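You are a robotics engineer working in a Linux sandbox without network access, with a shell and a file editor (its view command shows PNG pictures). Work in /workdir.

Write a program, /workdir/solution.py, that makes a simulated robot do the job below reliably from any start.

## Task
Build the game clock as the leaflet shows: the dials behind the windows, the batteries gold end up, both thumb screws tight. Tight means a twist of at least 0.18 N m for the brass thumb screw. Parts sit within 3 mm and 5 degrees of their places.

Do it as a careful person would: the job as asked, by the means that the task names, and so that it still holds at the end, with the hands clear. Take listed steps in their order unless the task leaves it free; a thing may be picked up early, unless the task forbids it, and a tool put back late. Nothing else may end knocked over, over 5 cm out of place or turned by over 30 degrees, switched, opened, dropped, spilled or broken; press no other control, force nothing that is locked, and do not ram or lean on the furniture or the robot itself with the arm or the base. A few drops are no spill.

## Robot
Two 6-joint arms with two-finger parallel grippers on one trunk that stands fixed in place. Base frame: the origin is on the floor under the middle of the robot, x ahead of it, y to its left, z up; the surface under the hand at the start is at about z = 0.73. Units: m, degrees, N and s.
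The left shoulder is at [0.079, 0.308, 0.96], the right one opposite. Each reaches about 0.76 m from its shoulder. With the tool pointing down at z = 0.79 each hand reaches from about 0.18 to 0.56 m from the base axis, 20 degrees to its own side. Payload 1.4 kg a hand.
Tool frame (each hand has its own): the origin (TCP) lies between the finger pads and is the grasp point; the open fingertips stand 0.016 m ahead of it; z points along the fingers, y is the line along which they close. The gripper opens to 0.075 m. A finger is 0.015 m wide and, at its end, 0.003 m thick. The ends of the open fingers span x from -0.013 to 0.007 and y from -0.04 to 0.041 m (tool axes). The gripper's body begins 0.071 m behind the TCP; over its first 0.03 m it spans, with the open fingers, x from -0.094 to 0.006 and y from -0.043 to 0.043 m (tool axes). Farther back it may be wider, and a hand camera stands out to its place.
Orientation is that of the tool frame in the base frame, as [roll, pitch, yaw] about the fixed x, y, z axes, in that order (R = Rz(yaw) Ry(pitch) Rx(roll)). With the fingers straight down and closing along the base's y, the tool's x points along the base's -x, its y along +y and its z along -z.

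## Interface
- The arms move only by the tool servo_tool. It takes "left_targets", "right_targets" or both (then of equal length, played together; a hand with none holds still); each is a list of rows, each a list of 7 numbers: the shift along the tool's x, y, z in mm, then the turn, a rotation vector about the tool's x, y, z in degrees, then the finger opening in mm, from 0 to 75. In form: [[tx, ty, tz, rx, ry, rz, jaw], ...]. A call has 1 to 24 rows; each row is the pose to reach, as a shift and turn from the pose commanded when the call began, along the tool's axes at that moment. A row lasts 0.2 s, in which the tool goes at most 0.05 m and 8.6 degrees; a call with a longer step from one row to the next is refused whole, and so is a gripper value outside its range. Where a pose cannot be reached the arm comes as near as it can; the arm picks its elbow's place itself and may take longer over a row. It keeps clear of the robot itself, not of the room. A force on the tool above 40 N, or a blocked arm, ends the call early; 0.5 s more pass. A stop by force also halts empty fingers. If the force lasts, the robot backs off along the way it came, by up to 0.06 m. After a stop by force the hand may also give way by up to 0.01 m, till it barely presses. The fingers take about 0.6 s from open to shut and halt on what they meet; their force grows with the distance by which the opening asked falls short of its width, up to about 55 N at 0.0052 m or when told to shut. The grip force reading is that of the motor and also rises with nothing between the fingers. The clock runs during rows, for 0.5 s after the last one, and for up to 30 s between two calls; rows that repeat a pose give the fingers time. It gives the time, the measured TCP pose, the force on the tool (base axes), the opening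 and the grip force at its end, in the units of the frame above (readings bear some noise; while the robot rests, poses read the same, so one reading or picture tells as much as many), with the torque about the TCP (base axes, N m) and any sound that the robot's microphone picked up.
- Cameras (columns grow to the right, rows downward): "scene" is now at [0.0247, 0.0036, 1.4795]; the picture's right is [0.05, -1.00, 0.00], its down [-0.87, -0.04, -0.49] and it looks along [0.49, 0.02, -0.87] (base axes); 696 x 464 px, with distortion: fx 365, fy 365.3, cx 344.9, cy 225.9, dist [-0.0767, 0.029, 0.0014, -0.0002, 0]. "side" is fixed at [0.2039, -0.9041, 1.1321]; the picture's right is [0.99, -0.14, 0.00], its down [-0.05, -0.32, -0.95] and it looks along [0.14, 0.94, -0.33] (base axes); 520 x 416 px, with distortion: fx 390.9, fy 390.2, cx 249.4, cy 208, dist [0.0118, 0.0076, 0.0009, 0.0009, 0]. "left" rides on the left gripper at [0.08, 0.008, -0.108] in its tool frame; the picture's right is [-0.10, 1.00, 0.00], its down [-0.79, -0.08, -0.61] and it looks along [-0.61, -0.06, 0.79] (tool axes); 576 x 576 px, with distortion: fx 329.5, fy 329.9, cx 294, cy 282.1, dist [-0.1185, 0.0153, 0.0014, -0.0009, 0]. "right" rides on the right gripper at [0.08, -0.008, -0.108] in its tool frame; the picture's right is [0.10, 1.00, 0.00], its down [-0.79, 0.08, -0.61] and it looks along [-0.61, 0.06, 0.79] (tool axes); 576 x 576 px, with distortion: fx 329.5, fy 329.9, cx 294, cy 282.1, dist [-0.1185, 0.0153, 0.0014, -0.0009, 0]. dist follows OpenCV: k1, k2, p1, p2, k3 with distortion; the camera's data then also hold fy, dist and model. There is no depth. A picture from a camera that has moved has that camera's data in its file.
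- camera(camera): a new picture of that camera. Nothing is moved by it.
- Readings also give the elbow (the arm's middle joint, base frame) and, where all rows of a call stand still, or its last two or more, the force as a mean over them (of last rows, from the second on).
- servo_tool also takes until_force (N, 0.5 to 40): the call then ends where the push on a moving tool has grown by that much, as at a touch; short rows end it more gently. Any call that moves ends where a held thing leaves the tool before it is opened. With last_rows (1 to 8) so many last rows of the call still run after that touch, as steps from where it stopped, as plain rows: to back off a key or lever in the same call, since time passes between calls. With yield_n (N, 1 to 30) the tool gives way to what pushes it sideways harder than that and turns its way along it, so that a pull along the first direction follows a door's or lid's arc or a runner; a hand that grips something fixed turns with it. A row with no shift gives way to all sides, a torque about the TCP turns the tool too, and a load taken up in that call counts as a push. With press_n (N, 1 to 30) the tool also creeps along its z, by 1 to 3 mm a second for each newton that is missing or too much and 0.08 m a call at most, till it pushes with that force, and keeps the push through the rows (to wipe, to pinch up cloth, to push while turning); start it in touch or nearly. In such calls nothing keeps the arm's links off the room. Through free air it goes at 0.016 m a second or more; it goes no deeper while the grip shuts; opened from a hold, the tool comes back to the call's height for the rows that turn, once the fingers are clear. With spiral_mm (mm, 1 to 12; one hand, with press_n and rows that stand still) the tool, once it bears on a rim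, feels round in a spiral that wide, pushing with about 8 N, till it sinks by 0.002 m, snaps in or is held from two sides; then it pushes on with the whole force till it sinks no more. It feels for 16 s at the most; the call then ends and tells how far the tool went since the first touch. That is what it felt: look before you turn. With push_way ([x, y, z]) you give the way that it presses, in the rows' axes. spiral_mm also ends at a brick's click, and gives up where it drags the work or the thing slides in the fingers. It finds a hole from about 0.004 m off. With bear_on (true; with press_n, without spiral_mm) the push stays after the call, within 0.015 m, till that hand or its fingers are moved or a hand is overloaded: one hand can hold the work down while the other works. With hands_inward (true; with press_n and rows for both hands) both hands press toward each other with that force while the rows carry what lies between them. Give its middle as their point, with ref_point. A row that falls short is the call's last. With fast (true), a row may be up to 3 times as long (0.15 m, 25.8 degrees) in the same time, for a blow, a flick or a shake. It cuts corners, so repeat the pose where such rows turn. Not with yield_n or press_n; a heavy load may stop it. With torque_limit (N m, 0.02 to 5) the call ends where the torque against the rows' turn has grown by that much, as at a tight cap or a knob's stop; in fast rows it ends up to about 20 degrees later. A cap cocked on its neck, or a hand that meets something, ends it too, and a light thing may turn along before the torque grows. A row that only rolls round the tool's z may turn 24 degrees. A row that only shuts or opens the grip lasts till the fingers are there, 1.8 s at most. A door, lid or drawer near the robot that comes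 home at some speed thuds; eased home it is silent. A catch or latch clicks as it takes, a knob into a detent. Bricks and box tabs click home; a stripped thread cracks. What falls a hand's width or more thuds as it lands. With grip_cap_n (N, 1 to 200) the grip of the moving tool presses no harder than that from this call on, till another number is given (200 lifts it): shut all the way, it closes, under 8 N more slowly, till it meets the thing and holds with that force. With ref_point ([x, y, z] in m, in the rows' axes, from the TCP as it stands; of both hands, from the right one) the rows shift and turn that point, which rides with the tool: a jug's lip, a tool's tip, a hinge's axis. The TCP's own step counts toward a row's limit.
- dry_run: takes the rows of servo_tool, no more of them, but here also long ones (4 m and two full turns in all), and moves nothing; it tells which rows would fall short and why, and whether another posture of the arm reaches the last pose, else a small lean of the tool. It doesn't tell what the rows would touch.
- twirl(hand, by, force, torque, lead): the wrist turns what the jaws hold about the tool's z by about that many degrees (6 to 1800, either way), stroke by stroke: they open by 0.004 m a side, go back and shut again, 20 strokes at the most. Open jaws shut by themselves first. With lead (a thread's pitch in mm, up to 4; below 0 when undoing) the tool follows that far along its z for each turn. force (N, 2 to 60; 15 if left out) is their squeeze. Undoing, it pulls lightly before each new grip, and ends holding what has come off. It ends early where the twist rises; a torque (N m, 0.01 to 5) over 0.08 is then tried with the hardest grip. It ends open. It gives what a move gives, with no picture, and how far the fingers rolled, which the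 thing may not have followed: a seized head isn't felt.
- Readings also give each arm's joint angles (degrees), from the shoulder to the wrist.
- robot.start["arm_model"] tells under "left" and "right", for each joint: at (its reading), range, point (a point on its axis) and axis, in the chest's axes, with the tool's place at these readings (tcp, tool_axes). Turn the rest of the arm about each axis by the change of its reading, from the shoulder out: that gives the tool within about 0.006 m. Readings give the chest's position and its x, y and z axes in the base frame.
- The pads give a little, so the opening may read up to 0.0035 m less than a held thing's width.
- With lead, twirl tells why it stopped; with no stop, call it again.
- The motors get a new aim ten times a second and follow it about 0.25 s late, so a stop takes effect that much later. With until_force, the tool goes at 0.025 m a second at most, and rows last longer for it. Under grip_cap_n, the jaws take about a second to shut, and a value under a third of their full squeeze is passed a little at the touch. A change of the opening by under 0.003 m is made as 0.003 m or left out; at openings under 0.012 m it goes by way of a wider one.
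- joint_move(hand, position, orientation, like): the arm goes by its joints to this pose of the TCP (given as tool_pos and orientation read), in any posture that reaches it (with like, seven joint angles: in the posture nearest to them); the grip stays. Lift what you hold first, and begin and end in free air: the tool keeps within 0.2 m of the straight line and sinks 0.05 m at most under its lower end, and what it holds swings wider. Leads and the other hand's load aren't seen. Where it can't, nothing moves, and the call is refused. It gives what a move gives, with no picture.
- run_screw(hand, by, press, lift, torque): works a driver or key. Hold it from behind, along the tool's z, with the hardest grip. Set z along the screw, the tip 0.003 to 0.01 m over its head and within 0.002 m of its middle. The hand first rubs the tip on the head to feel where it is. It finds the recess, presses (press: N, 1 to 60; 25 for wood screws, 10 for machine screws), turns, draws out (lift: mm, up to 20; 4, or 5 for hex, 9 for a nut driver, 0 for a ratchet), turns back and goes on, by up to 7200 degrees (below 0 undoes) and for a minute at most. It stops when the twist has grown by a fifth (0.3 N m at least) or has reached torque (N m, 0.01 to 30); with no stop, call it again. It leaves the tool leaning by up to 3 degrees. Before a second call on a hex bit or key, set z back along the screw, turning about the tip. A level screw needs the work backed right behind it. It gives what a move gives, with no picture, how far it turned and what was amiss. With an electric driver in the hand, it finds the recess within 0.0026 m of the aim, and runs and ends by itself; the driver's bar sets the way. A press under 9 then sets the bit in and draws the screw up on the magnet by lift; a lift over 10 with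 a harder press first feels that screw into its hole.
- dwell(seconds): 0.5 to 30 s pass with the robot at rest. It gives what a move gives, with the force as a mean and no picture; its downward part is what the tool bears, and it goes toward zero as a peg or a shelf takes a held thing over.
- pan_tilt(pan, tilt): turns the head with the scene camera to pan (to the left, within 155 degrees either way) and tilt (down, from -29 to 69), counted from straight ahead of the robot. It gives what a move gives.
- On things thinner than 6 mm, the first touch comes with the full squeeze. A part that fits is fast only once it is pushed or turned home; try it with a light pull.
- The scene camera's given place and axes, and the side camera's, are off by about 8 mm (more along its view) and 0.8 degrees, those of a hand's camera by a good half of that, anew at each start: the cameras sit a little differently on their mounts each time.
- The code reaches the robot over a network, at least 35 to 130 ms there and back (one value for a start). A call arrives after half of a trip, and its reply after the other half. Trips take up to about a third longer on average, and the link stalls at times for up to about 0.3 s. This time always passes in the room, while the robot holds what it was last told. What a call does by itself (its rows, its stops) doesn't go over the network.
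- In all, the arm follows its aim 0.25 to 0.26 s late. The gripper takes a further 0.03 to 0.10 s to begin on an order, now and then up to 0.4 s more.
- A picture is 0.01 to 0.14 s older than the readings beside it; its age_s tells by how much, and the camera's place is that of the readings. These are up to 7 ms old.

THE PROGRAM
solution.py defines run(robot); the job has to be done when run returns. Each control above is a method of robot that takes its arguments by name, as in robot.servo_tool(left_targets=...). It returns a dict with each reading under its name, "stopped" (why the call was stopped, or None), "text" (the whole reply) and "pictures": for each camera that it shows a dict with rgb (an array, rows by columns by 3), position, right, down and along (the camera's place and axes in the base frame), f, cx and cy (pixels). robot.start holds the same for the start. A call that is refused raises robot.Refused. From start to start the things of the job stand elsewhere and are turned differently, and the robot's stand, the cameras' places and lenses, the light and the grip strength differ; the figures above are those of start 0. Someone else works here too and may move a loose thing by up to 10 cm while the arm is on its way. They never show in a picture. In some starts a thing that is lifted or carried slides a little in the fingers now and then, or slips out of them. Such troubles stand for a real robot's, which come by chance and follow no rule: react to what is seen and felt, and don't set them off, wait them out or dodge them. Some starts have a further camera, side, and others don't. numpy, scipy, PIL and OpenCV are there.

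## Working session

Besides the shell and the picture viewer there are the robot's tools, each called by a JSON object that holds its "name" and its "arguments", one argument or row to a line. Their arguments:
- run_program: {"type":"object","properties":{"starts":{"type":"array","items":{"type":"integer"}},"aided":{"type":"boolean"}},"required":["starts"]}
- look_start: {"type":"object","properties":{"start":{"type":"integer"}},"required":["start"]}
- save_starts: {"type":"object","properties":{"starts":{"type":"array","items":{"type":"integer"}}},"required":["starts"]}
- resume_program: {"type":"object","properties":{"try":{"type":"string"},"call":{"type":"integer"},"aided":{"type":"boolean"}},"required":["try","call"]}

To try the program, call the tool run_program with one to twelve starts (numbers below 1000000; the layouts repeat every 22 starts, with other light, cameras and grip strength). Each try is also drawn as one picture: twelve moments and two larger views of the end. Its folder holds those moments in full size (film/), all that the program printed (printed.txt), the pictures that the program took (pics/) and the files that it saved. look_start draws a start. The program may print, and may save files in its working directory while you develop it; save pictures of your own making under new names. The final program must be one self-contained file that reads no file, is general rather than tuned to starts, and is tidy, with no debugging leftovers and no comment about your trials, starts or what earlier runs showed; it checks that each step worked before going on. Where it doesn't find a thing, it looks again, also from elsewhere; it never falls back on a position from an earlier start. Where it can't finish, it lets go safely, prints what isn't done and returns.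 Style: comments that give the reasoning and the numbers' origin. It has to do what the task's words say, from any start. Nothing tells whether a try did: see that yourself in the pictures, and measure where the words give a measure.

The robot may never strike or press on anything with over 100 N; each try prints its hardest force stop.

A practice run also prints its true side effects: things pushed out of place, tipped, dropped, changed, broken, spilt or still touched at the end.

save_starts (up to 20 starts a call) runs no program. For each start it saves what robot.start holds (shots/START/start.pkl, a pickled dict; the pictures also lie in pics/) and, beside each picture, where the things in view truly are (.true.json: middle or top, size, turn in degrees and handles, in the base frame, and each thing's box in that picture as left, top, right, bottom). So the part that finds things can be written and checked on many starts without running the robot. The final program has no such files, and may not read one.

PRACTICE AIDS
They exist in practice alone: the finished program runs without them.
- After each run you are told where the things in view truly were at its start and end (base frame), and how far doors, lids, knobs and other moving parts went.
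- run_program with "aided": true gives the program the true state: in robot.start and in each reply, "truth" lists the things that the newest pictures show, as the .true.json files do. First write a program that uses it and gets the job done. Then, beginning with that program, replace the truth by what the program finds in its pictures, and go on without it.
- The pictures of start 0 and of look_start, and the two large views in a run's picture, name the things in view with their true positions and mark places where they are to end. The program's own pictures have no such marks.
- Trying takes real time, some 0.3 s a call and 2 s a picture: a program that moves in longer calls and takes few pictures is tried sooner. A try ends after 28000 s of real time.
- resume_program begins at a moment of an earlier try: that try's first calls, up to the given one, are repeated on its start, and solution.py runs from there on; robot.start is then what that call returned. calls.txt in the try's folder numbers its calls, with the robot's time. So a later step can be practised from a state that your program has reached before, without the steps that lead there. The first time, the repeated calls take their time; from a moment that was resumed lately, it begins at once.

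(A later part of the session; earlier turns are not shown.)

{"name": "run_program", "arguments": {
  "starts": [230,231,232,233,234,235,236,237,238,239,240,241]
}}

```text
start 230: the program ran to its end; ended at 1280 s after 655 calls; force stops 0; side effects: none; picture: runs/057_start230/film.png
truly, at the start (base frame, m): wooden clock case middle [0.553, -0.079, 0.782], turned -101.0 degrees; clear dial pane middle [0.552, 0.215, 0.778], turned -86.0 degrees; clock movement middle [0.46, 0.247, 0.768], turned -37.0 degrees; blue battery middle [0.449, 0.32, 0.755], turned 82.0 degrees; black clock plunger middle [0.257, -0.156, 0.75], turned -70.0 degrees; clock movement middle [0.624, -0.325, 0.768], turned 0.0 degrees; blue battery middle [0.339, -0.185, 0.755], turned 167.0 degrees; white clock plunger middle [0.316, -0.268, 0.75], turned 30.0 degrees; orange rocker bar middle [0.455, 0.084, 0.734], turned 71.0 degrees; wooden clock top middle [0.496, -0.326, 0.745], turned -93.0 degrees; brass thumb screw middle [0.427, -0.025, 0.739], turned 18.0 degrees; brass thumb screw middle [0.417, -0.331, 0.739], turned 4.0 degrees; small parts holder middle [0.31, 0.22, 0.741], turned -90.0 degrees; rocker rest middle [0.345, -0.08, 0.736], turned -90.0 degrees; small parts holder middle [0.31, -0.38, 0.741], turned -90.0 degrees; pane holder middle [0.553, 0.215, 0.74], turned -86.0 degrees
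truly, at the end (base frame, m): wooden clock case middle [0.337, 0.08, 0.782], turned 17.0 degrees; clear dial pane middle [0.344, 0.053, 0.785], turned 17.0 degrees; clock movement middle [0.299, 0.057, 0.784], turned 16.0 degrees; black clock plunger middle [0.295, 0.068, 0.85], turned -80.0 degrees; clock movement middle [0.381, 0.081, 0.784], turned 17.0 degrees; blue battery middle [0.373, 0.112, 0.801], turned -62.0 degrees; white clock plunger middle [0.378, 0.093, 0.85], turned -159.0 degrees; orange rocker bar middle [0.337, 0.08, 0.826], turned -164.0 degrees; wooden clock top middle [0.336, 0.081, 0.843], turned 17.0 degrees; brass thumb screw middle [0.428, 0.108, 0.841], turned 56.0 degrees; brass thumb screw middle [0.246, 0.053, 0.841], turned -77.0 degrees; small parts holder middle [0.31, -0.38, 0.741], turned -90.0 degrees; small parts holder middle [0.31, 0.22, 0.741], turned -90.0 degrees
1x The clock is built; its screws took over 0.30 and 0.24 N m.

start 231: the program ran to its end; ended at 1499 s after 764 calls; force stops 0; side effects: none; picture: runs/057_start231/film.png
truly, at the start (base frame, m): wooden clock case middle [0.576, 0.162, 0.782], turned -130.0 degrees; clear dial pane middle [0.622, 0.407, 0.778], turned -103.0 degrees; clock movement middle [0.377, 0.665, 0.768], turned -170.0 degrees; blue battery middle [0.52, 0.318, 0.755], turned -1.0 degrees; black clock plunger middle [0.489, 0.384, 0.75], turned -111.0 degrees; clock movement middle [0.452, -0.156, 0.768], turned 87.0 degrees; blue battery middle [0.537, -0.245, 0.755], turned -115.0 degrees; white clock plunger middle [0.422, 0.102, 0.75], turned 151.0 degrees; orange rocker bar middle [0.357, 0.279, 0.739], turned -155.0 degrees; wooden clock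 top middle [0.589, -0.064, 0.745], turned 132.0 degrees; brass thumb screw middle [0.479, 0.46, 0.739], turned -105.0 degrees; brass thumb screw middle [0.428, -0.075, 0.739], turned -36.0 degrees; small parts holder middle [0.36, 0.47, 0.741], turned -90.0 degrees; small parts holder middle [0.36, -0.13, 0.741], turned -90.0 degrees; rocker rest middle [0.378, 0.313, 0.736], turned -61.0 degrees
truly, at the end (base frame, m): wooden clock case middle [0.322, 0.099, 0.782], turned 88.0 degrees; clear dial pane middle [0.35, 0.098, 0.785], turned 88.0 degrees; clock movement middle [0.334, 0.142, 0.784], turned 89.0 degrees; blue battery middle [0.304, 0.143, 0.801], turned 27.0 degrees; black clock plunger middle [0.321, 0.057, 0.85], turned 70.0 degrees; clock movement middle [0.332, 0.056, 0.784], turned 88.0 degrees; blue battery middle [0.301, 0.057, 0.801], turned 169.0 degrees; white clock plunger middle [0.324, 0.142, 0.85], turned -3.0 degrees; orange rocker bar middle [0.322, 0.099, 0.826], turned -91.0 degrees; wooden clock top middle [0.323, 0.099, 0.843], turned 88.0 degrees; brass thumb screw middle [0.318, 0.004, 0.841], turned 98.0 degrees; brass thumb screw middle [0.326, 0.194, 0.841], turned 47.0 degrees; small parts holder middle [0.36, 0.47, 0.741], turned -90.0 degrees; rocker rest middle [0.378, 0.314, 0.736], turned -61.0 degrees
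1x the top is not where it was. | 1x the right arm was stopped: stopped in row 8 (right hand): the held thing left the | 2x The top was dropped. | 1x the right arm was stopped: stopped in row 9 (right hand): the held thing left the | 1x The clock is built; its screws took over 0.26 and 0.26 N m.

start 232: the program ran to its end; ended at 1661 s after 869 calls; force stops 0; side effects: none; picture: runs/057_start232/film.png
truly, at the start (base frame, m): wooden clock case middle [0.609, 0.195, 0.782], turned 85.0 degrees; clear dial pane middle [0.558, 0.42, 0.778], turned -102.0 degrees; clock movement middle [0.461, 0.462, 0.768], turned 163.0 degrees; blue battery middle [0.376, 0.568, 0.755], turned 8.0 degrees; black clock plunger middle [0.47, 0.306, 0.75], turned -110.0 degrees; clock movement middle [0.497, 0.127, 0.768], turned -82.0 degrees; blue battery middle [0.443, 0.218, 0.755], turned 111.0 degrees; white clock plunger middle [0.451, -0.11, 0.75], turned -82.0 degrees; orange rocker bar middle [0.415, -0.019, 0.734], turned 140.0 degrees; wooden clock top middle [0.536, -0.176, 0.745], turned 80.0 degrees; brass thumb screw middle [0.532, 0.27, 0.739], turned -21.0 degrees; brass thumb screw middle [0.596, 0.02, 0.739], turned 89.0 degrees; rocker rest middle [0.345, 0.12, 0.736], turned -90.0 degrees; small parts holder middle [0.31, 0.42, 0.741], turned -90.0 degrees; small parts holder middle [0.31, -0.18, 0.741], turned -90.0 degrees; pane holder middle [0.559, 0.42, 0.74], turned -102.0 degrees
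truly, at the end (base frame, m): wooden clock case middle [0.336, 0.262, 0.782], turned 44.0 degrees; clear dial pane middle [0.355, 0.242, 0.785], turned -136.0 degrees; clock movement middle [0.312, 0.225, 0.784], turned 43.0 degrees; blue battery middle [0.353, 0.306, 0.801], turned -55.0 degrees; black clock plunger middle [0.305, 0.233, 0.85], turned -22.0 degrees; clock movement middle [0.374, 0.285, 0.784], turned 45.0 degrees; blue battery middle [0.292, 0.247, 0.801], turned 72.0 degrees; white clock plunger middle [0.368, 0.292, 0.85], turned -95.0 degrees; orange rocker bar middle [0.336, 0.262, 0.826], turned -138.0 degrees; wooden clock top middle [0.337, 0.262, 0.843], turned 44.0 degrees; brass thumb screw middle [0.405, 0.328, 0.841], turned 80.0 degrees; brass thumb screw middle [0.267, 0.197, 0.841], turned -66.0 degrees; small parts holder middle [0.31, 0.42, 0.741], turned -90.0 degrees; small parts holder middle [0.31, -0.18, 0.741], turned -90.0 degrees
2x the case has moved, or the white plunger in the fingers. | 1x the white plunger does not go in. | 1x the white plunger lies otherwise than it seemed. | 1x the white plunger is not in its seat. | 1x the white plunger can't be made out from above it. | 1x the fingers did not close on the white plunger as they should. | 1x The clock is built; its screws took over 0.23 and 0.28 N m.

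start 233: the program ran to its end; ended at 1378 s after 684 calls; force stops 0; side effects: none; picture: runs/057_start233/film.png
truly, at the start (base frame, m): wooden clock case middle [0.607, 0.096, 0.782], turned -93.0 degrees; clear dial pane middle [0.619, 0.357, 0.778], turned -88.0 degrees; clock movement middle [0.55, 0.391, 0.768], turned -106.0 degrees; blue battery middle [0.483, 0.12, 0.755], turned 133.0 degrees; black clock plunger middle [0.33, 0.238, 0.75], turned 101.0 degrees; clock movement middle [0.507, -0.33, 0.768], turned -108.0 degrees; blue battery middle [0.462, -0.109, 0.755], turned 22.0 degrees; white clock plunger middle [0.41, -0.109, 0.75], turned -66.0 degrees; orange rocker bar middle [0.41, 0.101, 0.736], turned -143.0 degrees; wooden clock top middle [0.599, -0.171, 0.745], turned 43.0 degrees; brass thumb screw middle [0.449, 0.184, 0.739], turned 167.0 degrees; brass thumb screw middle [0.456, -0.198, 0.739], turned -157.0 degrees; rocker rest middle [0.353, 0.069, 0.736], turned -93.0 degrees; small parts holder middle [0.36, 0.37, 0.741], turned -90.0 degrees; small parts holder middle [0.36, -0.23, 0.741], turned -90.0 degrees
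truly, at the end (base frame, m): wooden clock case middle [0.371, -0.084, 0.782], turned -174.0 degrees; clear dial pane middle [0.368, -0.056, 0.785], turned -174.0 degrees; clock movement middle [0.327, -0.076, 0.784], turned -174.0 degrees; blue battery middle [0.331, -0.107, 0.801], turned 53.0 degrees; black clock plunger middle [0.414, -0.08, 0.85], turned 88.0 degrees; clock movement middle [0.413, -0.068, 0.784], turned -174.0 degrees; blue battery middle [0.416, -0.099, 0.801], turned 70.0 degrees; white clock plunger middle [0.328, -0.088, 0.85], turned -65.0 degrees; orange rocker bar middle [0.371, -0.084, 0.826], turned -175.0 degrees; wooden clock top middle [0.371, -0.084, 0.843], turned 5.0 degrees; brass thumb screw middle [0.277, -0.093, 0.841], turned 92.0 degrees; brass thumb screw middle [0.466, -0.075, 0.841], turned -132.0 degrees; small parts holder middle [0.36, 0.37, 0.741], turned -90.0 degrees; small parts holder middle [0.36, -0.23, 0.741], turned -90.0 degrees
1x the screw lies otherwise than it seemed. | 1x The clock is built; its screws took over 0.23 and 0.22 N m.

start 234: the program ran to its end; ended at 1527 s after 771 calls; force stops 0; side effects: none; picture: runs/057_start234/film.png
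truly, at the start (base frame, m): wooden clock case middle [0.546, 0.032, 0.782], turned -79.0 degrees; clear dial pane middle [0.496, 0.299, 0.778], turned -115.0 degrees; clock movement middle [0.455, 0.487, 0.768], turned -63.0 degrees; blue battery middle [0.355, 0.513, 0.755], turned 120.0 degrees; black clock plunger middle [0.374, 0.283, 0.75], turned -167.0 degrees; clock movement middle [0.484, -0.26, 0.768], turned 33.0 degrees; blue battery middle [0.201, -0.263, 0.755], turned 161.0 degrees; white clock plunger middle [0.399, 0.07, 0.75], turned 77.0 degrees; orange rocker bar middle [0.369, 0.159, 0.734], turned 22.0 degrees; wooden clock top middle [0.327, -0.098, 0.745], turned 175.0 degrees; brass thumb screw middle [0.461, 0.038, 0.739], turned -47.0 degrees; brass thumb screw middle [0.199, -0.2, 0.739], turned 139.0 degrees; rocker rest middle [0.295, 0.02, 0.736], turned -90.0 degrees; small parts holder middle [0.26, -0.28, 0.741], turned -90.0 degrees; small parts holder middle [0.26, 0.32, 0.741], turned -90.0 degrees; pane holder middle [0.496, 0.298, 0.74], turned -115.0 degrees
truly, at the end (base frame, m): wooden clock case middle [0.3, 0.181, 0.782], turned -179.0 degrees; clear dial pane middle [0.3, 0.209, 0.785], turned -179.0 degrees; clock movement middle [0.256, 0.192, 0.784], turned -179.0 degrees; blue battery middle [0.343, 0.162, 0.801], turned 83.0 degrees; black clock plunger middle [0.342, 0.182, 0.85], turned 90.0 degrees; clock movement middle [0.342, 0.193, 0.784], turned -180.0 degrees; blue battery middle [0.257, 0.161, 0.801], turned -152.0 degrees; white clock plunger middle [0.256, 0.181, 0.85], turned -51.0 degrees; orange rocker bar middle [0.3, 0.181, 0.826], turned -2.0 degrees; wooden clock top middle [0.3, 0.181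, 0.843], turned -179.0 degrees; brass thumb screw middle [0.395, 0.182, 0.841], turned 83.0 degrees; brass thumb screw middle [0.205, 0.18, 0.841], turned -46.0 degrees; small parts holder middle [0.26, 0.32, 0.741], turned -90.0 degrees; small parts holder middle [0.26, -0.28, 0.741], turned -90.0 degrees
1x the left arm was stopped: stopped in row 8 (left hand): the held thing left the t | 1x The movement was dropped. | 1x the case is not where it was. | 1x the left arm was stopped: out of reach. | 1x The clock is built; its screws took over 0.21 and 0.20 N m.

start 235: the program ran to its end; ended at 1411 s after 700 calls; force stops 0; side effects: none; picture: runs/057_start235/film.png
truly, at the start (base frame, m): wooden clock case middle [0.571, 0.179, 0.782], turned -97.0 degrees; clear dial pane middle [0.429, 0.447, 0.778], turned -71.0 degrees; clock movement middle [0.467, 0.286, 0.768], turned 107.0 degrees; blue battery middle [0.522, 0.319, 0.755], turned -91.0 degrees; black clock plunger middle [0.207, 0.607, 0.75], turned -7.0 degrees; clock movement middle [0.377, 0.243, 0.768], turned 53.0 degrees; blue battery middle [0.241, 0.241, 0.755], turned -93.0 degrees; white clock plunger middle [0.208, 0.046, 0.75], turned 73.0 degrees; orange rocker bar middle [0.257, 0.146, 0.734], turned -79.0 degrees; wooden clock top middle [0.431, -0.12, 0.745], turned -9.0 degrees; brass thumb screw middle [0.397, 0.582, 0.739], turned -105.0 degrees; brass thumb screw middle [0.305, 0.076, 0.739], turned -175.0 degrees; small parts holder middle [0.26, -0.03, 0.741], turned -90.0 degrees; rocker rest middle [0.295, 0.27, 0.736], turned -90.0 degrees; pane holder middle [0.43, 0.448, 0.74], turned -71.0 degrees; small parts holder middle [0.26, 0.57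, 0.741], turned -90.0 degrees
truly, at the end (base frame, m): wooden clock case middle [0.417, 0.062, 0.782], turned -107.0 degrees; clear dial pane middle [0.389, 0.071, 0.785], turned -107.0 degrees; clock movement middle [0.394, 0.025, 0.784], turned -107.0 degrees; blue battery middle [0.448, 0.098, 0.801], turned -135.0 degrees; black clock plunger middle [0.429, 0.104, 0.85], turned 64.0 degrees; clock movement middle [0.419, 0.106, 0.784], turned -106.0 degrees; blue battery middle [0.422, 0.016, 0.801], turned -3.0 degrees; white clock plunger middle [0.404, 0.022, 0.85], turned -58.0 degrees; orange rocker bar middle [0.416, 0.063, 0.826], turned -107.0 degrees; wooden clock top middle [0.416, 0.063, 0.843], turned 73.0 degrees; brass thumb screw middle [0.444, 0.153, 0.841], turned 82.0 degrees; brass thumb screw middle [0.389, -0.028, 0.841], turned -93.0 degrees; small parts holder middle [0.26, 0.57, 0.741], turned -90.0 degrees; rocker rest middle [0.295, 0.27, 0.736], turned -90.0 degrees; pane holder middle [0.43, 0.448, 0.74], turned -71.0 degrees
1x the movement can't be made out from above it. | 1x The clock is built; its screws took over 0.28 and 0.22 N m.

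start 236: the program ran to its end; ended at 1332 s after 673 calls; force stops 0; side effects: none; picture: runs/057_start236/film.png
truly, at the start (base frame, m): wooden clock case middle [0.635, 0.153, 0.782], turned -177.0 degrees; clear dial pane middle [0.587, 0.442, 0.778], turned -94.0 degrees; clock movement middle [0.368, 0.264, 0.768], turned -79.0 degrees; blue battery middle [0.567, 0.313, 0.755], turned 42.0 degrees; black clock plunger middle [0.371, 0.625, 0.75], turned 81.0 degrees; clock movement middle [0.475, 0.016, 0.768], turned -86.0 degrees; blue battery middle [0.393, -0.209, 0.755], turned 171.0 degrees; white clock plunger middle [0.468, -0.145, 0.75], turned -76.0 degrees; orange rocker bar middle [0.505, 0.283, 0.734], turned 98.0 degrees; wooden clock top middle [0.624, -0.051, 0.745], turned -60.0 degrees; brass thumb screw middle [0.462, 0.606, 0.739], turned 86.0 degrees; brass thumb screw middle [0.488, -0.08, 0.739], turned 10.0 degrees; small parts holder middle [0.41, -0.08, 0.741], turned -90.0 degrees; small parts holder middle [0.41, 0.52, 0.741], turned -90.0 degrees; rocker rest middle [0.445, 0.22, 0.736], turned -90.0 degrees; pane holder middle [0.588, 0.442, 0.74], turned -94.0 degrees
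truly, at the end (base frame, m): wooden clock case middle [0.356, 0.139, 0.782], turned -90.0 degrees; clear dial pane middle [0.327, 0.139, 0.785], turned 90.0 degrees; clock movement middle [0.344, 0.182, 0.784], turned -90.0 degrees; blue battery middle [0.375, 0.182, 0.801], turned -36.0 degrees; black clock plunger middle [0.356, 0.182, 0.85], turned 129.0 degrees; clock movement middle [0.344, 0.096, 0.784], turned -90.0 degrees; blue battery middle [0.375, 0.097, 0.801], turned 85.0 degrees; white clock plunger middle [0.355, 0.096, 0.85], turned -87.0 degrees; orange rocker bar middle [0.356, 0.139, 0.826], turned 90.0 degrees; wooden clock top middle [0.355, 0.139, 0.843], turned -90.0 degrees; brass thumb screw middle [0.356, 0.044, 0.841], turned -155.0 degrees; brass thumb screw middle [0.356, 0.234, 0.841], turned 68.0 degrees; small parts holder middle [0.41, 0.52, 0.741], turned -90.0 degrees; small parts holder middle [0.41, -0.08, 0.741], turned -90.0 degrees
1x the left arm was stopped: out of reach. | 1x the hand does not get down to the top. | 1x the case is not where it was. | 1x the screw lies otherwise than it seemed. | 1x The clock is built; its screws took over 0.22 and 0.26 N m.

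start 237: the program ran to its end; ended at 1319 s after 665 calls; force stops 0; side effects: none; picture: runs/057_start237/film.png
truly, at the start (base frame, m): wooden clock case middle [0.522, -0.059, 0.782], turned -82.0 degrees; clear dial pane middle [0.601, 0.211, 0.778], turned -117.0 degrees; clock movement middle [0.486, 0.175, 0.768], turned 131.0 degrees; blue battery middle [0.471, 0.388, 0.755], turned 146.0 degrees; black clock plunger middle [0.336, 0.423, 0.75], turned 140.0 degrees; clock movement middle [0.615, -0.223, 0.768], turned 14.0 degrees; blue battery middle [0.423, -0.365, 0.755], turned 25.0 degrees; white clock plunger middle [0.443, -0.227, 0.75], turned 120.0 degrees; orange rocker bar middle [0.641, -0.113, 0.734], turned 86.0 degrees; wooden clock top middle [0.569, -0.354, 0.745], turned -169.0 degrees; brass thumb screw middle [0.412, 0.109, 0.739], turned 156.0 degrees; brass thumb screw middle [0.447, -0.449, 0.739], turned 41.0 degrees; small parts holder middle [0.36, -0.33, 0.741], turned -90.0 degrees; small parts holder middle [0.36, 0.27, 0.741], turned -90.0 degrees; rocker rest middle [0.395, -0.03, 0.736], turned -90.0 degrees
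truly, at the end (base frame, m): wooden clock case middle [0.331, -0.012, 0.782], turned 90.0 degrees; clear dial pane middle [0.359, -0.011, 0.785], turned 90.0 degrees; clock movement middle [0.342, -0.054, 0.784], turned 90.0 degrees; blue battery middle [0.311, 0.032, 0.801], turned 94.0 degrees; black clock plunger middle [0.33, -0.054, 0.85], turned 131.0 degrees; clock movement middle [0.343, 0.032, 0.784], turned 90.0 degrees; blue battery middle [0.311, -0.054, 0.801], turned -41.0 degrees; white clock plunger middle [0.33, 0.032, 0.85], turned 99.0 degrees; orange rocker bar middle [0.331, -0.011, 0.826], turned 90.0 degrees; wooden clock top middle [0.33, -0.011, 0.843], turned 90.0 degrees; brass thumb screw middle [0.331, 0.083, 0.841], turned -28.0 degrees; brass thumb screw middle [0.33, -0.107, 0.841], turned -95.0 degrees; small parts holder middle [0.36, 0.27, 0.741], turned -90.0 degrees; small parts holder middle [0.36, -0.33, 0.741], turned -90.0 degrees
1x the left arm was stopped: stopped in row 6 (left hand): the held thing left the t | 1x The screw was dropped. | 1x the screw lies otherwise than it seemed. | 1x the case is not where it was. | 1x The clock is built; its screws took over 0.25 and 0.28 N m.

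start 238: the program ran to its end; ended at 1420 s after 731 calls; force stops 0; side effects: none; picture: runs/057_start238/film.png
truly, at the start (base frame, m): wooden clock case middle [0.556, -0.051, 0.782], turned 83.0 degrees; clear dial pane middle [0.538, 0.205, 0.778], turned -80.0 degrees; clock movement middle [0.72, -0.04, 0.768], turned -138.0 degrees; blue battery middle [0.466, 0.263, 0.755], turned -26.0 degrees; black clock plunger middle [0.423, 0.334, 0.75], turned 18.0 degrees; clock movement middle [0.489, -0.229, 0.768], turned 90.0 degrees; blue battery middle [0.366, -0.144, 0.755], turned 57.0 degrees; white clock plunger middle [0.463, -0.598, 0.75], turned 25.0 degrees; orange rocker bar middle [0.417, 0.064, 0.734], turned -12.0 degrees; wooden clock top middle [0.631, -0.322, 0.745], turned -86.0 degrees; brass thumb screw middle [0.348, 0.243, 0.739], turned 61.0 degrees; brass thumb screw middle [0.457, -0.365, 0.742], turned 92.0 degrees; small parts holder middle [0.41, -0.38, 0.741], turned -90.0 degrees; rocker rest middle [0.445, -0.08, 0.736], turned -90.0 degrees; small parts holder middle [0.41, 0.22, 0.741], turned -90.0 degrees; pane holder middle [0.539, 0.206, 0.74], turned -80.0 degrees
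truly, at the end (base frame, m): wooden clock case middle [0.369, -0.119, 0.782], turned 87.0 degrees; clear dial pane middle [0.397, -0.121, 0.785], turned -93.0 degrees; clock movement middle [0.383, -0.077, 0.784], turned 87.0 degrees; blue battery middle [0.352, -0.076, 0.801], turned 31.0 degrees; black clock plunger middle [0.367, -0.163, 0.85], turned 30.0 degrees; clock movement middle [0.378, -0.163, 0.784], turned 87.0 degrees; blue battery middle [0.347, -0.161, 0.801], turned -12.0 degrees; white clock plunger middle [0.372, -0.077, 0.85], turned 102.0 degrees; orange rocker bar middle [0.369, -0.12, 0.826], turned 87.0 degrees; wooden clock top middle [0.369, -0.12, 0.843], turned -93.0 degrees; brass thumb screw middle [0.374, -0.025, 0.841], turned -134.0 degrees; brass thumb screw middle [0.363, -0.214, 0.841], turned 31.0 degrees; small parts holder middle [0.41, -0.38, 0.741], turned -90.0 degrees; small parts holder middle [0.41, 0.22, 0.741], turned -90.0 degrees
1x the hand does not get down to the movement. | 1x the case is not where it was. | 1x The clock is built; its screws took over 0.23 and 0.22 N m.

start 239: the program ran to its end; ended at 1612 s after 796 calls; force stops 0; side effects: none; picture: runs/057_start239/film.png
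truly, at the start (base frame, m): wooden clock case middle [0.629, -0.109, 0.782], turned 11.0 degrees; clear dial pane middle [0.805, 0.131, 0.778], turned -116.0 degrees; clock movement middle [0.639, 0.116, 0.768], turned 9.0 degrees; blue battery middle [0.509, 0.197, 0.755], turned -87.0 degrees; black clock plunger middle [0.734, 0.276, 0.75], turned -86.0 degrees; clock movement middle [0.53, 0.008, 0.768], turned -142.0 degrees; blue battery middle [0.406, -0.081, 0.755], turned 92.0 degrees; white clock plunger middle [0.507, -0.295, 0.75], turned 159.0 degrees; orange rocker bar middle [0.333, 0.002, 0.734], turned -104.0 degrees; wooden clock top middle [0.357, -0.33, 0.745], turned 44.0 degrees; brass thumb screw middle [0.444, 0.128, 0.739], turned 6.0 degrees; brass thumb screw middle [0.454, -0.042, 0.739], turned 129.0 degrees; small parts holder middle [0.233, -0.134, 0.741], turned -135.0 degrees; rocker rest middle [0.47, 0.053, 0.736], turned -135.0 degrees
truly, at the end (base frame, m): wooden clock case middle [0.37, -0.361, 0.782], turned -107.0 degrees; clear dial pane middle [0.343, -0.353, 0.785], turned 73.0 degrees; clock movement middle [0.372, -0.317, 0.784], turned -107.0 degrees; blue battery middle [0.376, -0.408, 0.801], turned -165.0 degrees; black clock plunger middle [0.382, -0.32, 0.85], turned 178.0 degrees; clock movement middle [0.347, -0.399, 0.784], turned -107.0 degrees; blue battery middle [0.401, -0.326, 0.801], turned 36.0 degrees; white clock plunger middle [0.358, -0.403, 0.85], turned -4.0 degrees; orange rocker bar middle [0.37, -0.361, 0.826], turned 73.0 degrees; wooden clock top middle [0.37, -0.362, 0.843], turned -106.0 degrees; brass thumb screw middle [0.343, -0.452, 0.841], turned 123.0 degrees; brass thumb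 screw middle [0.398, -0.27, 0.841], turned 101.0 degrees
1x the hand does not get down to the battery. | 1x the case is not where it was. | 1x The clock is built; its screws took over 0.28 and 0.25 N m.

start 240: the program ran to its end; ended at 1398 s after 743 calls; force stops 0; side effects: none; picture: runs/057_start240/film.png
truly, at the start (base frame, m): wooden clock case middle [0.597, -0.03, 0.782], turned 67.0 degrees; clear dial pane middle [0.581, 0.313, 0.778], turned -61.0 degrees; clock movement middle [0.503, 0.145, 0.768], turned -101.0 degrees; blue battery middle [0.376, 0.238, 0.755], turned 66.0 degrees; black clock plunger middle [0.671, 0.135, 0.75], turned -125.0 degrees; clock movement middle [0.482, -0.311, 0.768], turned 84.0 degrees; blue battery middle [0.556, -0.283, 0.755], turned 69.0 degrees; white clock plunger middle [0.394, -0.163, 0.75], turned 89.0 degrees; orange rocker bar middle [0.483, -0.119, 0.734], turned -96.0 degrees; wooden clock top middle [0.699, -0.276, 0.745], turned -164.0 degrees; brass thumb screw middle [0.581, 0.178, 0.739], turned 17.0 degrees; brass thumb screw middle [0.421, -0.097, 0.739], turned -66.0 degrees; small parts holder middle [0.41, -0.28, 0.741], turned -90.0 degrees; rocker rest middle [0.445, 0.02, 0.736], turned -90.0 degrees; small parts holder middle [0.412, 0.197, 0.741], turned -91.0 degrees; pane holder middle [0.582, 0.313, 0.74], turned -61.0 degrees
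truly, at the end (base frame, m): wooden clock case middle [0.397, 0.42, 0.782], turned 91.0 degrees; clear dial pane middle [0.425, 0.42, 0.785], turned 91.0 degrees; clock movement middle [0.41, 0.377, 0.784], turned 91.0 degrees; blue battery middle [0.379, 0.376, 0.801], turned 174.0 degrees; black clock plunger middle [0.398, 0.377, 0.85], turned -90.0 degrees; clock movement middle [0.408, 0.463, 0.784], turned 91.0 degrees; blue battery middle [0.377, 0.462, 0.801], turned 143.0 degrees; white clock plunger middle [0.396, 0.463, 0.85], turned 123.0 degrees; orange rocker bar middle [0.397, 0.42, 0.826], turned 90.0 degrees; wooden clock top middle [0.397, 0.42, 0.843], turned -89.0 degrees; brass thumb screw middle [0.394, 0.514, 0.841], turned -107.0 degrees; brass thumb screw middle [0.399, 0.325, 0.841], turned -124.0 degrees; small parts holder middle [0.41, -0.28, 0.741], turned -90.0 degrees; small parts holder middle [0.412, 0.197, 0.741], turned -91.0 degrees
2x the case has moved, or the movement in the fingers. | 1x The clock is built; its screws took over 0.21 and 0.26 N m.

start 241: the program ran to its end; ended at 1346 s after 655 calls; force stops 0; side effects: none; picture: runs/057_start241/film.png
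truly, at the start (base frame, m): wooden clock case middle [0.536, 0.331, 0.782], turned 155.0 degrees; clear dial pane middle [0.561, 0.601, 0.778], turned -91.0 degrees; clock movement middle [0.326, 0.76, 0.768], turned -69.0 degrees; blue battery middle [0.645, 0.455, 0.755], turned 123.0 degrees; black clock plunger middle [0.457, 0.467, 0.75], turned 78.0 degrees; clock movement middle [0.287, 0.248, 0.768], turned 84.0 degrees; blue battery middle [0.505, -0.146, 0.755], turned 30.0 degrees; white clock plunger middle [0.568, 0.195, 0.75], turned 62.0 degrees; orange rocker bar middle [0.314, 0.444, 0.734], turned 40.0 degrees; wooden clock top middle [0.424, 0.038, 0.745], turned -88.0 degrees; brass thumb screw middle [0.518, 0.454, 0.739], turned 15.0 degrees; brass thumb screw middle [0.357, 0.214, 0.739], turned -121.0 degrees; small parts holder middle [0.31, 0.02, 0.741], turned -90.0 degrees; rocker rest middle [0.345, 0.32, 0.736], turned -90.0 degrees; small parts holder middle [0.31, 0.62, 0.741], turned -90.0 degrees; pane holder middle [0.561, 0.601, 0.74], turned -91.0 degrees
truly, at the end (base frame, m): wooden clock case middle [0.439, 0.321, 0.782], turned 105.0 degrees; clear dial pane middle [0.466, 0.329, 0.785], turned 105.0 degrees; clock movement middle [0.438, 0.365, 0.784], turned 105.0 degrees; black clock plunger middle [0.451, 0.28, 0.85], turned -57.0 degrees; clock movement middle [0.46, 0.282, 0.784], turned 105.0 degrees; blue battery middle [0.409, 0.357, 0.801], turned 70.0 degrees; white clock plunger middle [0.429, 0.363, 0.85], turned -135.0 degrees; orange rocker bar middle [0.439, 0.321, 0.826], turned -75.0 degrees; wooden clock top middle [0.44, 0.321, 0.843], turned 105.0 degrees; brass thumb screw middle [0.464,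 0.229, 0.841], turned -139.0 degrees; brass thumb screw middle [0.415, 0.413, 0.841], turned 85.0 degrees; small parts holder middle [0.31, 0.62, 0.741], turned -90.0 degrees; rocker rest middle [0.345, 0.32, 0.736], turned -90.0 degrees
1x the white plunger does not look right in the fingers. | 1x The clock is built; its screws took over 0.21 and 0.22 N m.
```

```bash
cd /workdir && ls runs | tail -13 && ls runs/057_start230 | head -20 && ls dev
```

```text
056_start227
057_start230
057_start231
057_start232
057_start233
057_start234
057_start235
057_start236
057_start237
057_start238
057_start239
057_start240
057_start241
c124.pkl
c161.pkl
c188.pkl
c223.pkl
c251.pkl
c275.pkl
c302.pkl
c332.pkl
c357.pkl
c402.pkl
c433.pkl
c461.pkl
c554.pkl
c655.pkl
c70.pkl
c95.pkl
calls.txt
film
film.png
log.txt
006_start26.pnp
006_start4.pnp
006_start48.pnp
V4.pkl
V7.pkl
__pycache__
ba.py
basefit.py
basereg.py
cal.py
cc.sh
cmp2.py
cmpcal.py
col.pkl
col.py
dbg.py
drops.py
e1.py
e2.py
e3.py
e4.py
e5.py
ed.py
edge0.py
errs.py
extract.py
fake.py
fd2.pkl
fd2.py
fd3.py
fitdim.py
fl.py
gauges.py
geo0.py
h1.py
h2.py
h3.py
held.py
hyp.py
kin0.py
lag.pkl
lag.py
lag2.py
lagdata.py
lagplot.py
lagplot2.py
lay_all.py
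layouts.py
m1.txt
m2.txt
mk.py
ml.py
ml2.py
ml3.py
ml4.py
mock.py
ms.sh
near.py
pl.py
ps.py
rec.pkl
rect.py
reg.py
rig.py
rp.py
rr.py
runner.py
sc.py
sh.py
sh2.py
sheet.py
sm.py
sol.py
st1.py
st2.py
st3.py
st4.py
stray.py
t.py
t1.py
t10.py
t11.py
t12.py
t13.py
t2.py
t20.py
t21.py
t22.py
t23.py
t24.py
t25.py
t3.py
t30.py
t31.py
t32.py
t33.py
t4.py
t40.py
t5.py
t6.py
t7.py
t8.py
t9.py
tr.py
trk.py
trk2.py
vm.py
vw.py
where.py
why.py
x.py
zm.py
```

```bash
cd /workdir && grep -n -A70 "== the white plunger" runs/057_start232/log.txt | cut -c1-170 | head -130
```

```text
198:== the white plunger (part 9) | call 357 look 98 t 625 cpu 90
199-white plunger left cost 0.4 21 tilt 30/30 skew 0 t 625.1
200-  anchor [-1.7, -1.0, -0.3, 0.1, -0.1, 0.0]
201-  look 0 True False [0.0, -0.0, -0.0, -0.0, -0.0, 0.0]
202-  look 1 True False [0.0, 0.0, -0.0, 0.0, -0.0, -0.0]
203-  look 2 True False [0.0, -0.0, -0.0, 0.0, -0.1, -0.0]
204-  miss [0.1, 1.0, 0.3, -0.2, 0.1, -0.1]
205-  width 22.1 of 23.8, 53 N
206-  hold True False case False [-0.3, 0.2, 0.2, 0.3, -0.3, -0.0]
207-  hold False False case True [0.0, 0.0, 0.0, 0.0, -0.0, 0.0]
208-  hold True False case True [-5.7, 0.1, -1.2, 0.1, 11.0, -0.1]
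209-Trouble: the case has moved, or the white plunger in the fingers.
210:== the white plunger (part 9) | call 376 look 104 t 655 cpu 92
211-white plunger left cost 0.8 22 tilt 29/40 skew 0 t 654.6
212-  hold True False case True [-0.3, 0.1, 0.4, 0.1, -0.5, -0.0]
213-  hold False True case True [-0.0, 0.0, 0.0, 0.0, 0.0, -0.0]
214-  peck 38 mouth 18.7 drop 0.0 [-0.6, -0.7, 16.4, -0.1, -0.0, 0.0]
215-  peck 37 mouth 18.7 drop 0.0 [4.2, -4.4, 14.2, -0.9, -0.8, 0.0]
216-  hold False True case True [-0.0, 0.0, 0.0, 0.0, 0.0, -0.0]
217-  peck 36 mouth 18.7 drop 0.0 [4.1, -3.4, 10.0, -0.8, -1.0, 0.0]
218-  peck 36 mouth 18.7 drop 0.0 [5.6, -6.1, 8.4, -1.5, -1.7, 0.0]
219-  peck 35 mouth 18.7 drop 0.0 [4.2, -3.5, 8.6, -1.5, -1.5, 0.0]
220-  hold False True case True [0.0, -0.0, -0.0, -0.0, -0.0, 0.0]
221-  peck 34 mouth 18.7 drop 0.0 [5.6, -4.1, 9.2, -1.7, -1.7, 0.0]
222-  peck 33 mouth 18.7 drop 0.0 [2.1, -6.4, 9.1, -2.2, -1.4, 0.0]
223-  peck 32 mouth 18.7 drop 0.0 [1.8, -6.1, 9.3, -2.4, -1.5, 0.0]
224-Trouble: the white plunger does not go in.
225-== putting down the white plunger | call 399 look 109 t 695 cpu 94
226-white plunger left cost 4.0 None tilt 15/40 skew 0 t 686.5
227-  hold False True case False [0.0, 0.0, 0.0, 0.0, 0.0, 0.0]
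228-  down [1.0, 0.0, 1.4, 0.1, -0.3, -0.0]
229-  put True [-33.3, -0.9, 11.8, 70.0, -68.1, -68.1]
230:== the white plunger (part 9) | call 410 look 111 t 717 cpu 96
231-white plunger left cost 2.2 4 tilt 30/60 skew 0 t 716.8
232-  anchor [2.1, -2.2, -0.4, 0.0, 0.3, 0.1]
233-  look 0 True False [-20.6, -2.3, 12.1, 89.6, 15.1, 155.1]
234-Trouble: the white plunger lies otherwise than it seemed.
235:== the white plunger (part 9) | call 415 look 112 t 724 cpu 97
236-white plunger left cost 6.9 None tilt 10/26 skew 0 t 723.8
237-  look 1 True False [-27.3, -0.7, 4.8, 0.2, 0.0, 1.2] [0. 0. 0.]
238-  look 2 True False [-32.5, -0.4, 5.7, 0.1, 0.0, 0.8] [0. 0. 0.]
239-  miss [-1.5, -0.3, 0.3, -0.2, -0.2, 0.1]
240-  width 21.9 of 23.8, 53 N
241-  hold True False case False [-2.6, -0.0, -1.3, -0.1, 5.1, -0.0]
242-  hold True False case False [-0.1, 0.1, -0.0, 0.1, 0.3, 0.0]
243-  down [-0.1, -0.2, -0.1, -0.2, -0.0, 0.2]
244-  put True [-0.0, 0.8, 0.0, 0.1, -0.0, -0.0]
245:== the white plunger (part 9) | call 432 look 117 t 753 cpu 100
246-white plunger left cost 1.6 23 tilt 24/50 skew 0 t 752.9
247-  look 0 True False [-0.0, -0.2, 0.0, 0.0, -0.0, -0.0]
248-  look 1 True False [0.2, -0.1, 0.0, 0.2, -0.1, -0.2]
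249-  look 2 True False [0.2, -0.1, 0.0, 0.2, -0.1, -0.2]
250-  miss [-1.2, 0.4, -1.1, -0.3, -0.2, 0.1]
251-  width 22.1 of 23.8, 53 N
252-  hold True False case False [5.3, -0.3, -0.4, -0.2, -4.3, -0.1]
253-  hold False True case True [0.0, 0.0, -0.0, 0.0, -0.0, -0.0]
254-  hold True False case True [-14.5, 0.1, 0.2, -0.2, 13.5, 0.0]
255-Trouble: the case has moved, or the white plunger in the fingers.
256:== the white plunger (part 9) | call 451 look 123 t 781 cpu 102
257-white plunger left cost 1.9 19 tilt 47/60 skew 0 t 780.7
258-  hold False False case True [-0.0, 0.0, 0.0, 0.0, 0.0, -0.0]
259-  hold False False case True [-0.1, 0.0, -0.0, 0.0, 0.0, 0.0]
260-  peck 38 mouth 18.7 drop 0.0 [2.4, -1.3, 12.1, -0.3, -0.5, 0.0]
261-  peck 38 mouth 18.7 drop 0.0 [5.9, -6.6, 6.8, -1.7, -1.9, 0.0]
262-  peck 38 mouth 18.7 drop 0.0 [6.2, -6.6, 7.0, -1.8, -2.1, 0.0]
263-  peck 37 mouth 18.7 drop 0.0 [3.7, -3.7, 7.1, -1.3, -1.5, 0.0]
264-  hold False True case False [-0.0, 0.0, -0.0, 0.0, 0.0, -0.0]
265-  peck 36 mouth 18.7 drop 0.0 [3.8, -1.6, 7.5, -1.0, -1.7, 0.0]
266-  hold False True case False [0.0, -0.0, 0.0, 0.0, -0.0, -0.0]
267-  depth [3.4, -1.7, 7.6, -1.0, -1.7, 0.0]
268-  seated False False 2 [-0.0, 0.0, -0.0, 0.0, 0.0, 0.0]
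269-  seated True False 3 [-1.1, 2.0, -2.0, -2.7, -1.5, 0.0]
270-== the screw (part 10) | call 469 look 129 t 807 cpu 105
271-screw right cost 2.2 18 tilt 44/20 skew 0 t 705.0
272-  anchor [-1.7, -1.1, 1.7, 0.1, -0.3, -0.2]
273-  look 0 True False [-0.0, 0.1, -0.0, 0.0, 0.0, 0.0]
274-  anchor [1.7, 0.6, 1.3, -0.1, 0.1, 0.1]
275-  look 1 True False [0.0, 0.0, 0.0, 0.0, -0.0, 0.0]
276-  look 2 True False [0.0, 0.1, -0.0, 0.0, -0.0, 0.0]
277-  miss [-0.9, -1.4, -1.1, 0.1, -0.2, 0.1]
278-  width 22.4 of 23.6, 53 N
279-  hold True False case False [-0.4, -0.1, -0.2, 0.1, -0.1, 0.0]
280-  hold True False case True [-0.5, -0.0, -0.4, 0.0, -0.4, 0.0]
281-  hold False False case True [0.0, 0.0, 0.0, -0.0, -0.0, -0.0]
282-  peck 38 mouth 8.9 drop 0.0 [2.2, 0.3, 7.5, 0.3, -0.5, 0.0]
283-  peck 37 mouth 8.9 drop 0.0 [0.6, -0.1, -1.6, -0.0, -0.2, 0.0]
284-  hold True False case True [0.1, 0.0, 0.5, -0.0, 0.0, -0.0]
285-  depth [0.2, -0.4, -1.2, 0.0, -0.1, 0.0]
286-  seated True False 3 [0.1, -0.2, 0.2, 0.1, 0.1, 0.0]
287-== the screw (part 11) | call 498 look 137 t 853 cpu 108
288-screw left cost 2.1 4 tilt 6/60 skew 0 t 813.7
289-  look 0 True False [0.0, 0.0, 0.0, 0.1, 0.1, 0.2]
290-  look 1 True False [-0.1, -0.0, -0.0, 0.2, 0.3, 0.3]
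291-  look 2 True False [-0.2, -0.0, -0.1, 0.2, 0.5, 0.3]
292-  miss [-2.5, 1.6, 0.2, -0.5, -0.4, 0.1]
293-  miss [3.5, -1.5, -0.8, 0.1, 0.2, 0.2]
294-  miss [3.1, -2.9, 0.3, 0.4, 0.4, 0.0]
295-  miss [-1.9, 1.3, -0.3, -0.0, 0.3, -0.2]
296-  width 22.1 of 23.6, 53 N
297-  hold True False case False [-0.3, -0.0, 0.2, 0.0, -0.1, 0.0]
298-  hold True False case True [0.7, -0.1, -0.7, 0.0, -2.7, 0.0]
299-  hold True False case True [0.0, 0.0, -0.5, 0.1, -0.9, 0.0]
300-  peck 38 mouth 8.9 drop 0.0 [-0.1, -1.7, 3.4, -0.6, 0.2, 0.0]
301-  peck 38 mouth 8.9 drop 0.0 [1.0, -1.4, 1.3, -0.6, -0.2, 0.0]
302-  hold True False case True [0.3, 0.0, 0.0, 0.1, -0.6, 0.0]
303-  depth [1.4, -1.2, 1.3, -0.0, -0.5, 0.0]
304-  seated True False 3 [0.2, 0.2, -0.5, -0.1, 0.1, 0.0]
305-== checking the white plunger | call 534 look 145 t 909 cpu 111
306-  seated False False 0 [-0.0, 0.0, -0.0, 0.0, 0.0, 0.0]
307-  seated False False 0 [-0.0, 0.0, -0.0, 0.0, 0.0, 0.0]
308-Trouble: the white plunger is not in its seat.
309:== the white plunger (part 9) | call 542 look 148 t 926 cpu 113
310-white plunger left cost 2.9 4 tilt 68/60 skew 0 t 965.8
311-  look 0 False False [0.0, -0.0, -0.0, 0.0, 0.0, 0.0]
312-  look 1 False True [-0.0, -0.1, 0.0, -0.0, -0.0, -0.0]
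313-  look 2 False True [-0.0, -0.1, 0.0, -0.0, -0.0, -0.0]
314-Trouble: the white plunger can't be made out from above it.
315:== the white plunger (part 9) | call 578 look 158 t 985 cpu 118
316-white plunger left cost 4.9 4 tilt 65/70 skew 0 t 985.0
317-  look 1 False False [0.0, 0.0, -0.0, 0.0, -0.0, 0.0]
318-  look 2 False True [0.0, 0.0, -0.0, 0.0, -0.0, 0.0]
319-  miss [2.5, -0.1, -0.0, 0.2, 0.2, 0.4]
320-  miss [-0.9, 0.5, 0.2, 0.1, -0.1, -0.3]
321-  width 0.0 of 23.8, 39 N
322-Trouble: the fingers did not close on the white plunger as they should.
323:== the white plunger (part 9) | call 595 look 162 t 1010 cpu 120
324-  anchor [-1.5, -3.1, -1.5, 0.5, -0.2, 0.0]
325-white plunger left cost 12.0 None tilt 17/6 skew 0 t 1035.9
326-  look 0 False False [0.0, -0.0, 0.0, 0.0, -0.0, 0.0]
327-  anchor [0.9, -0.9, 1.6, -0.2, 0.1, 0.1]
```

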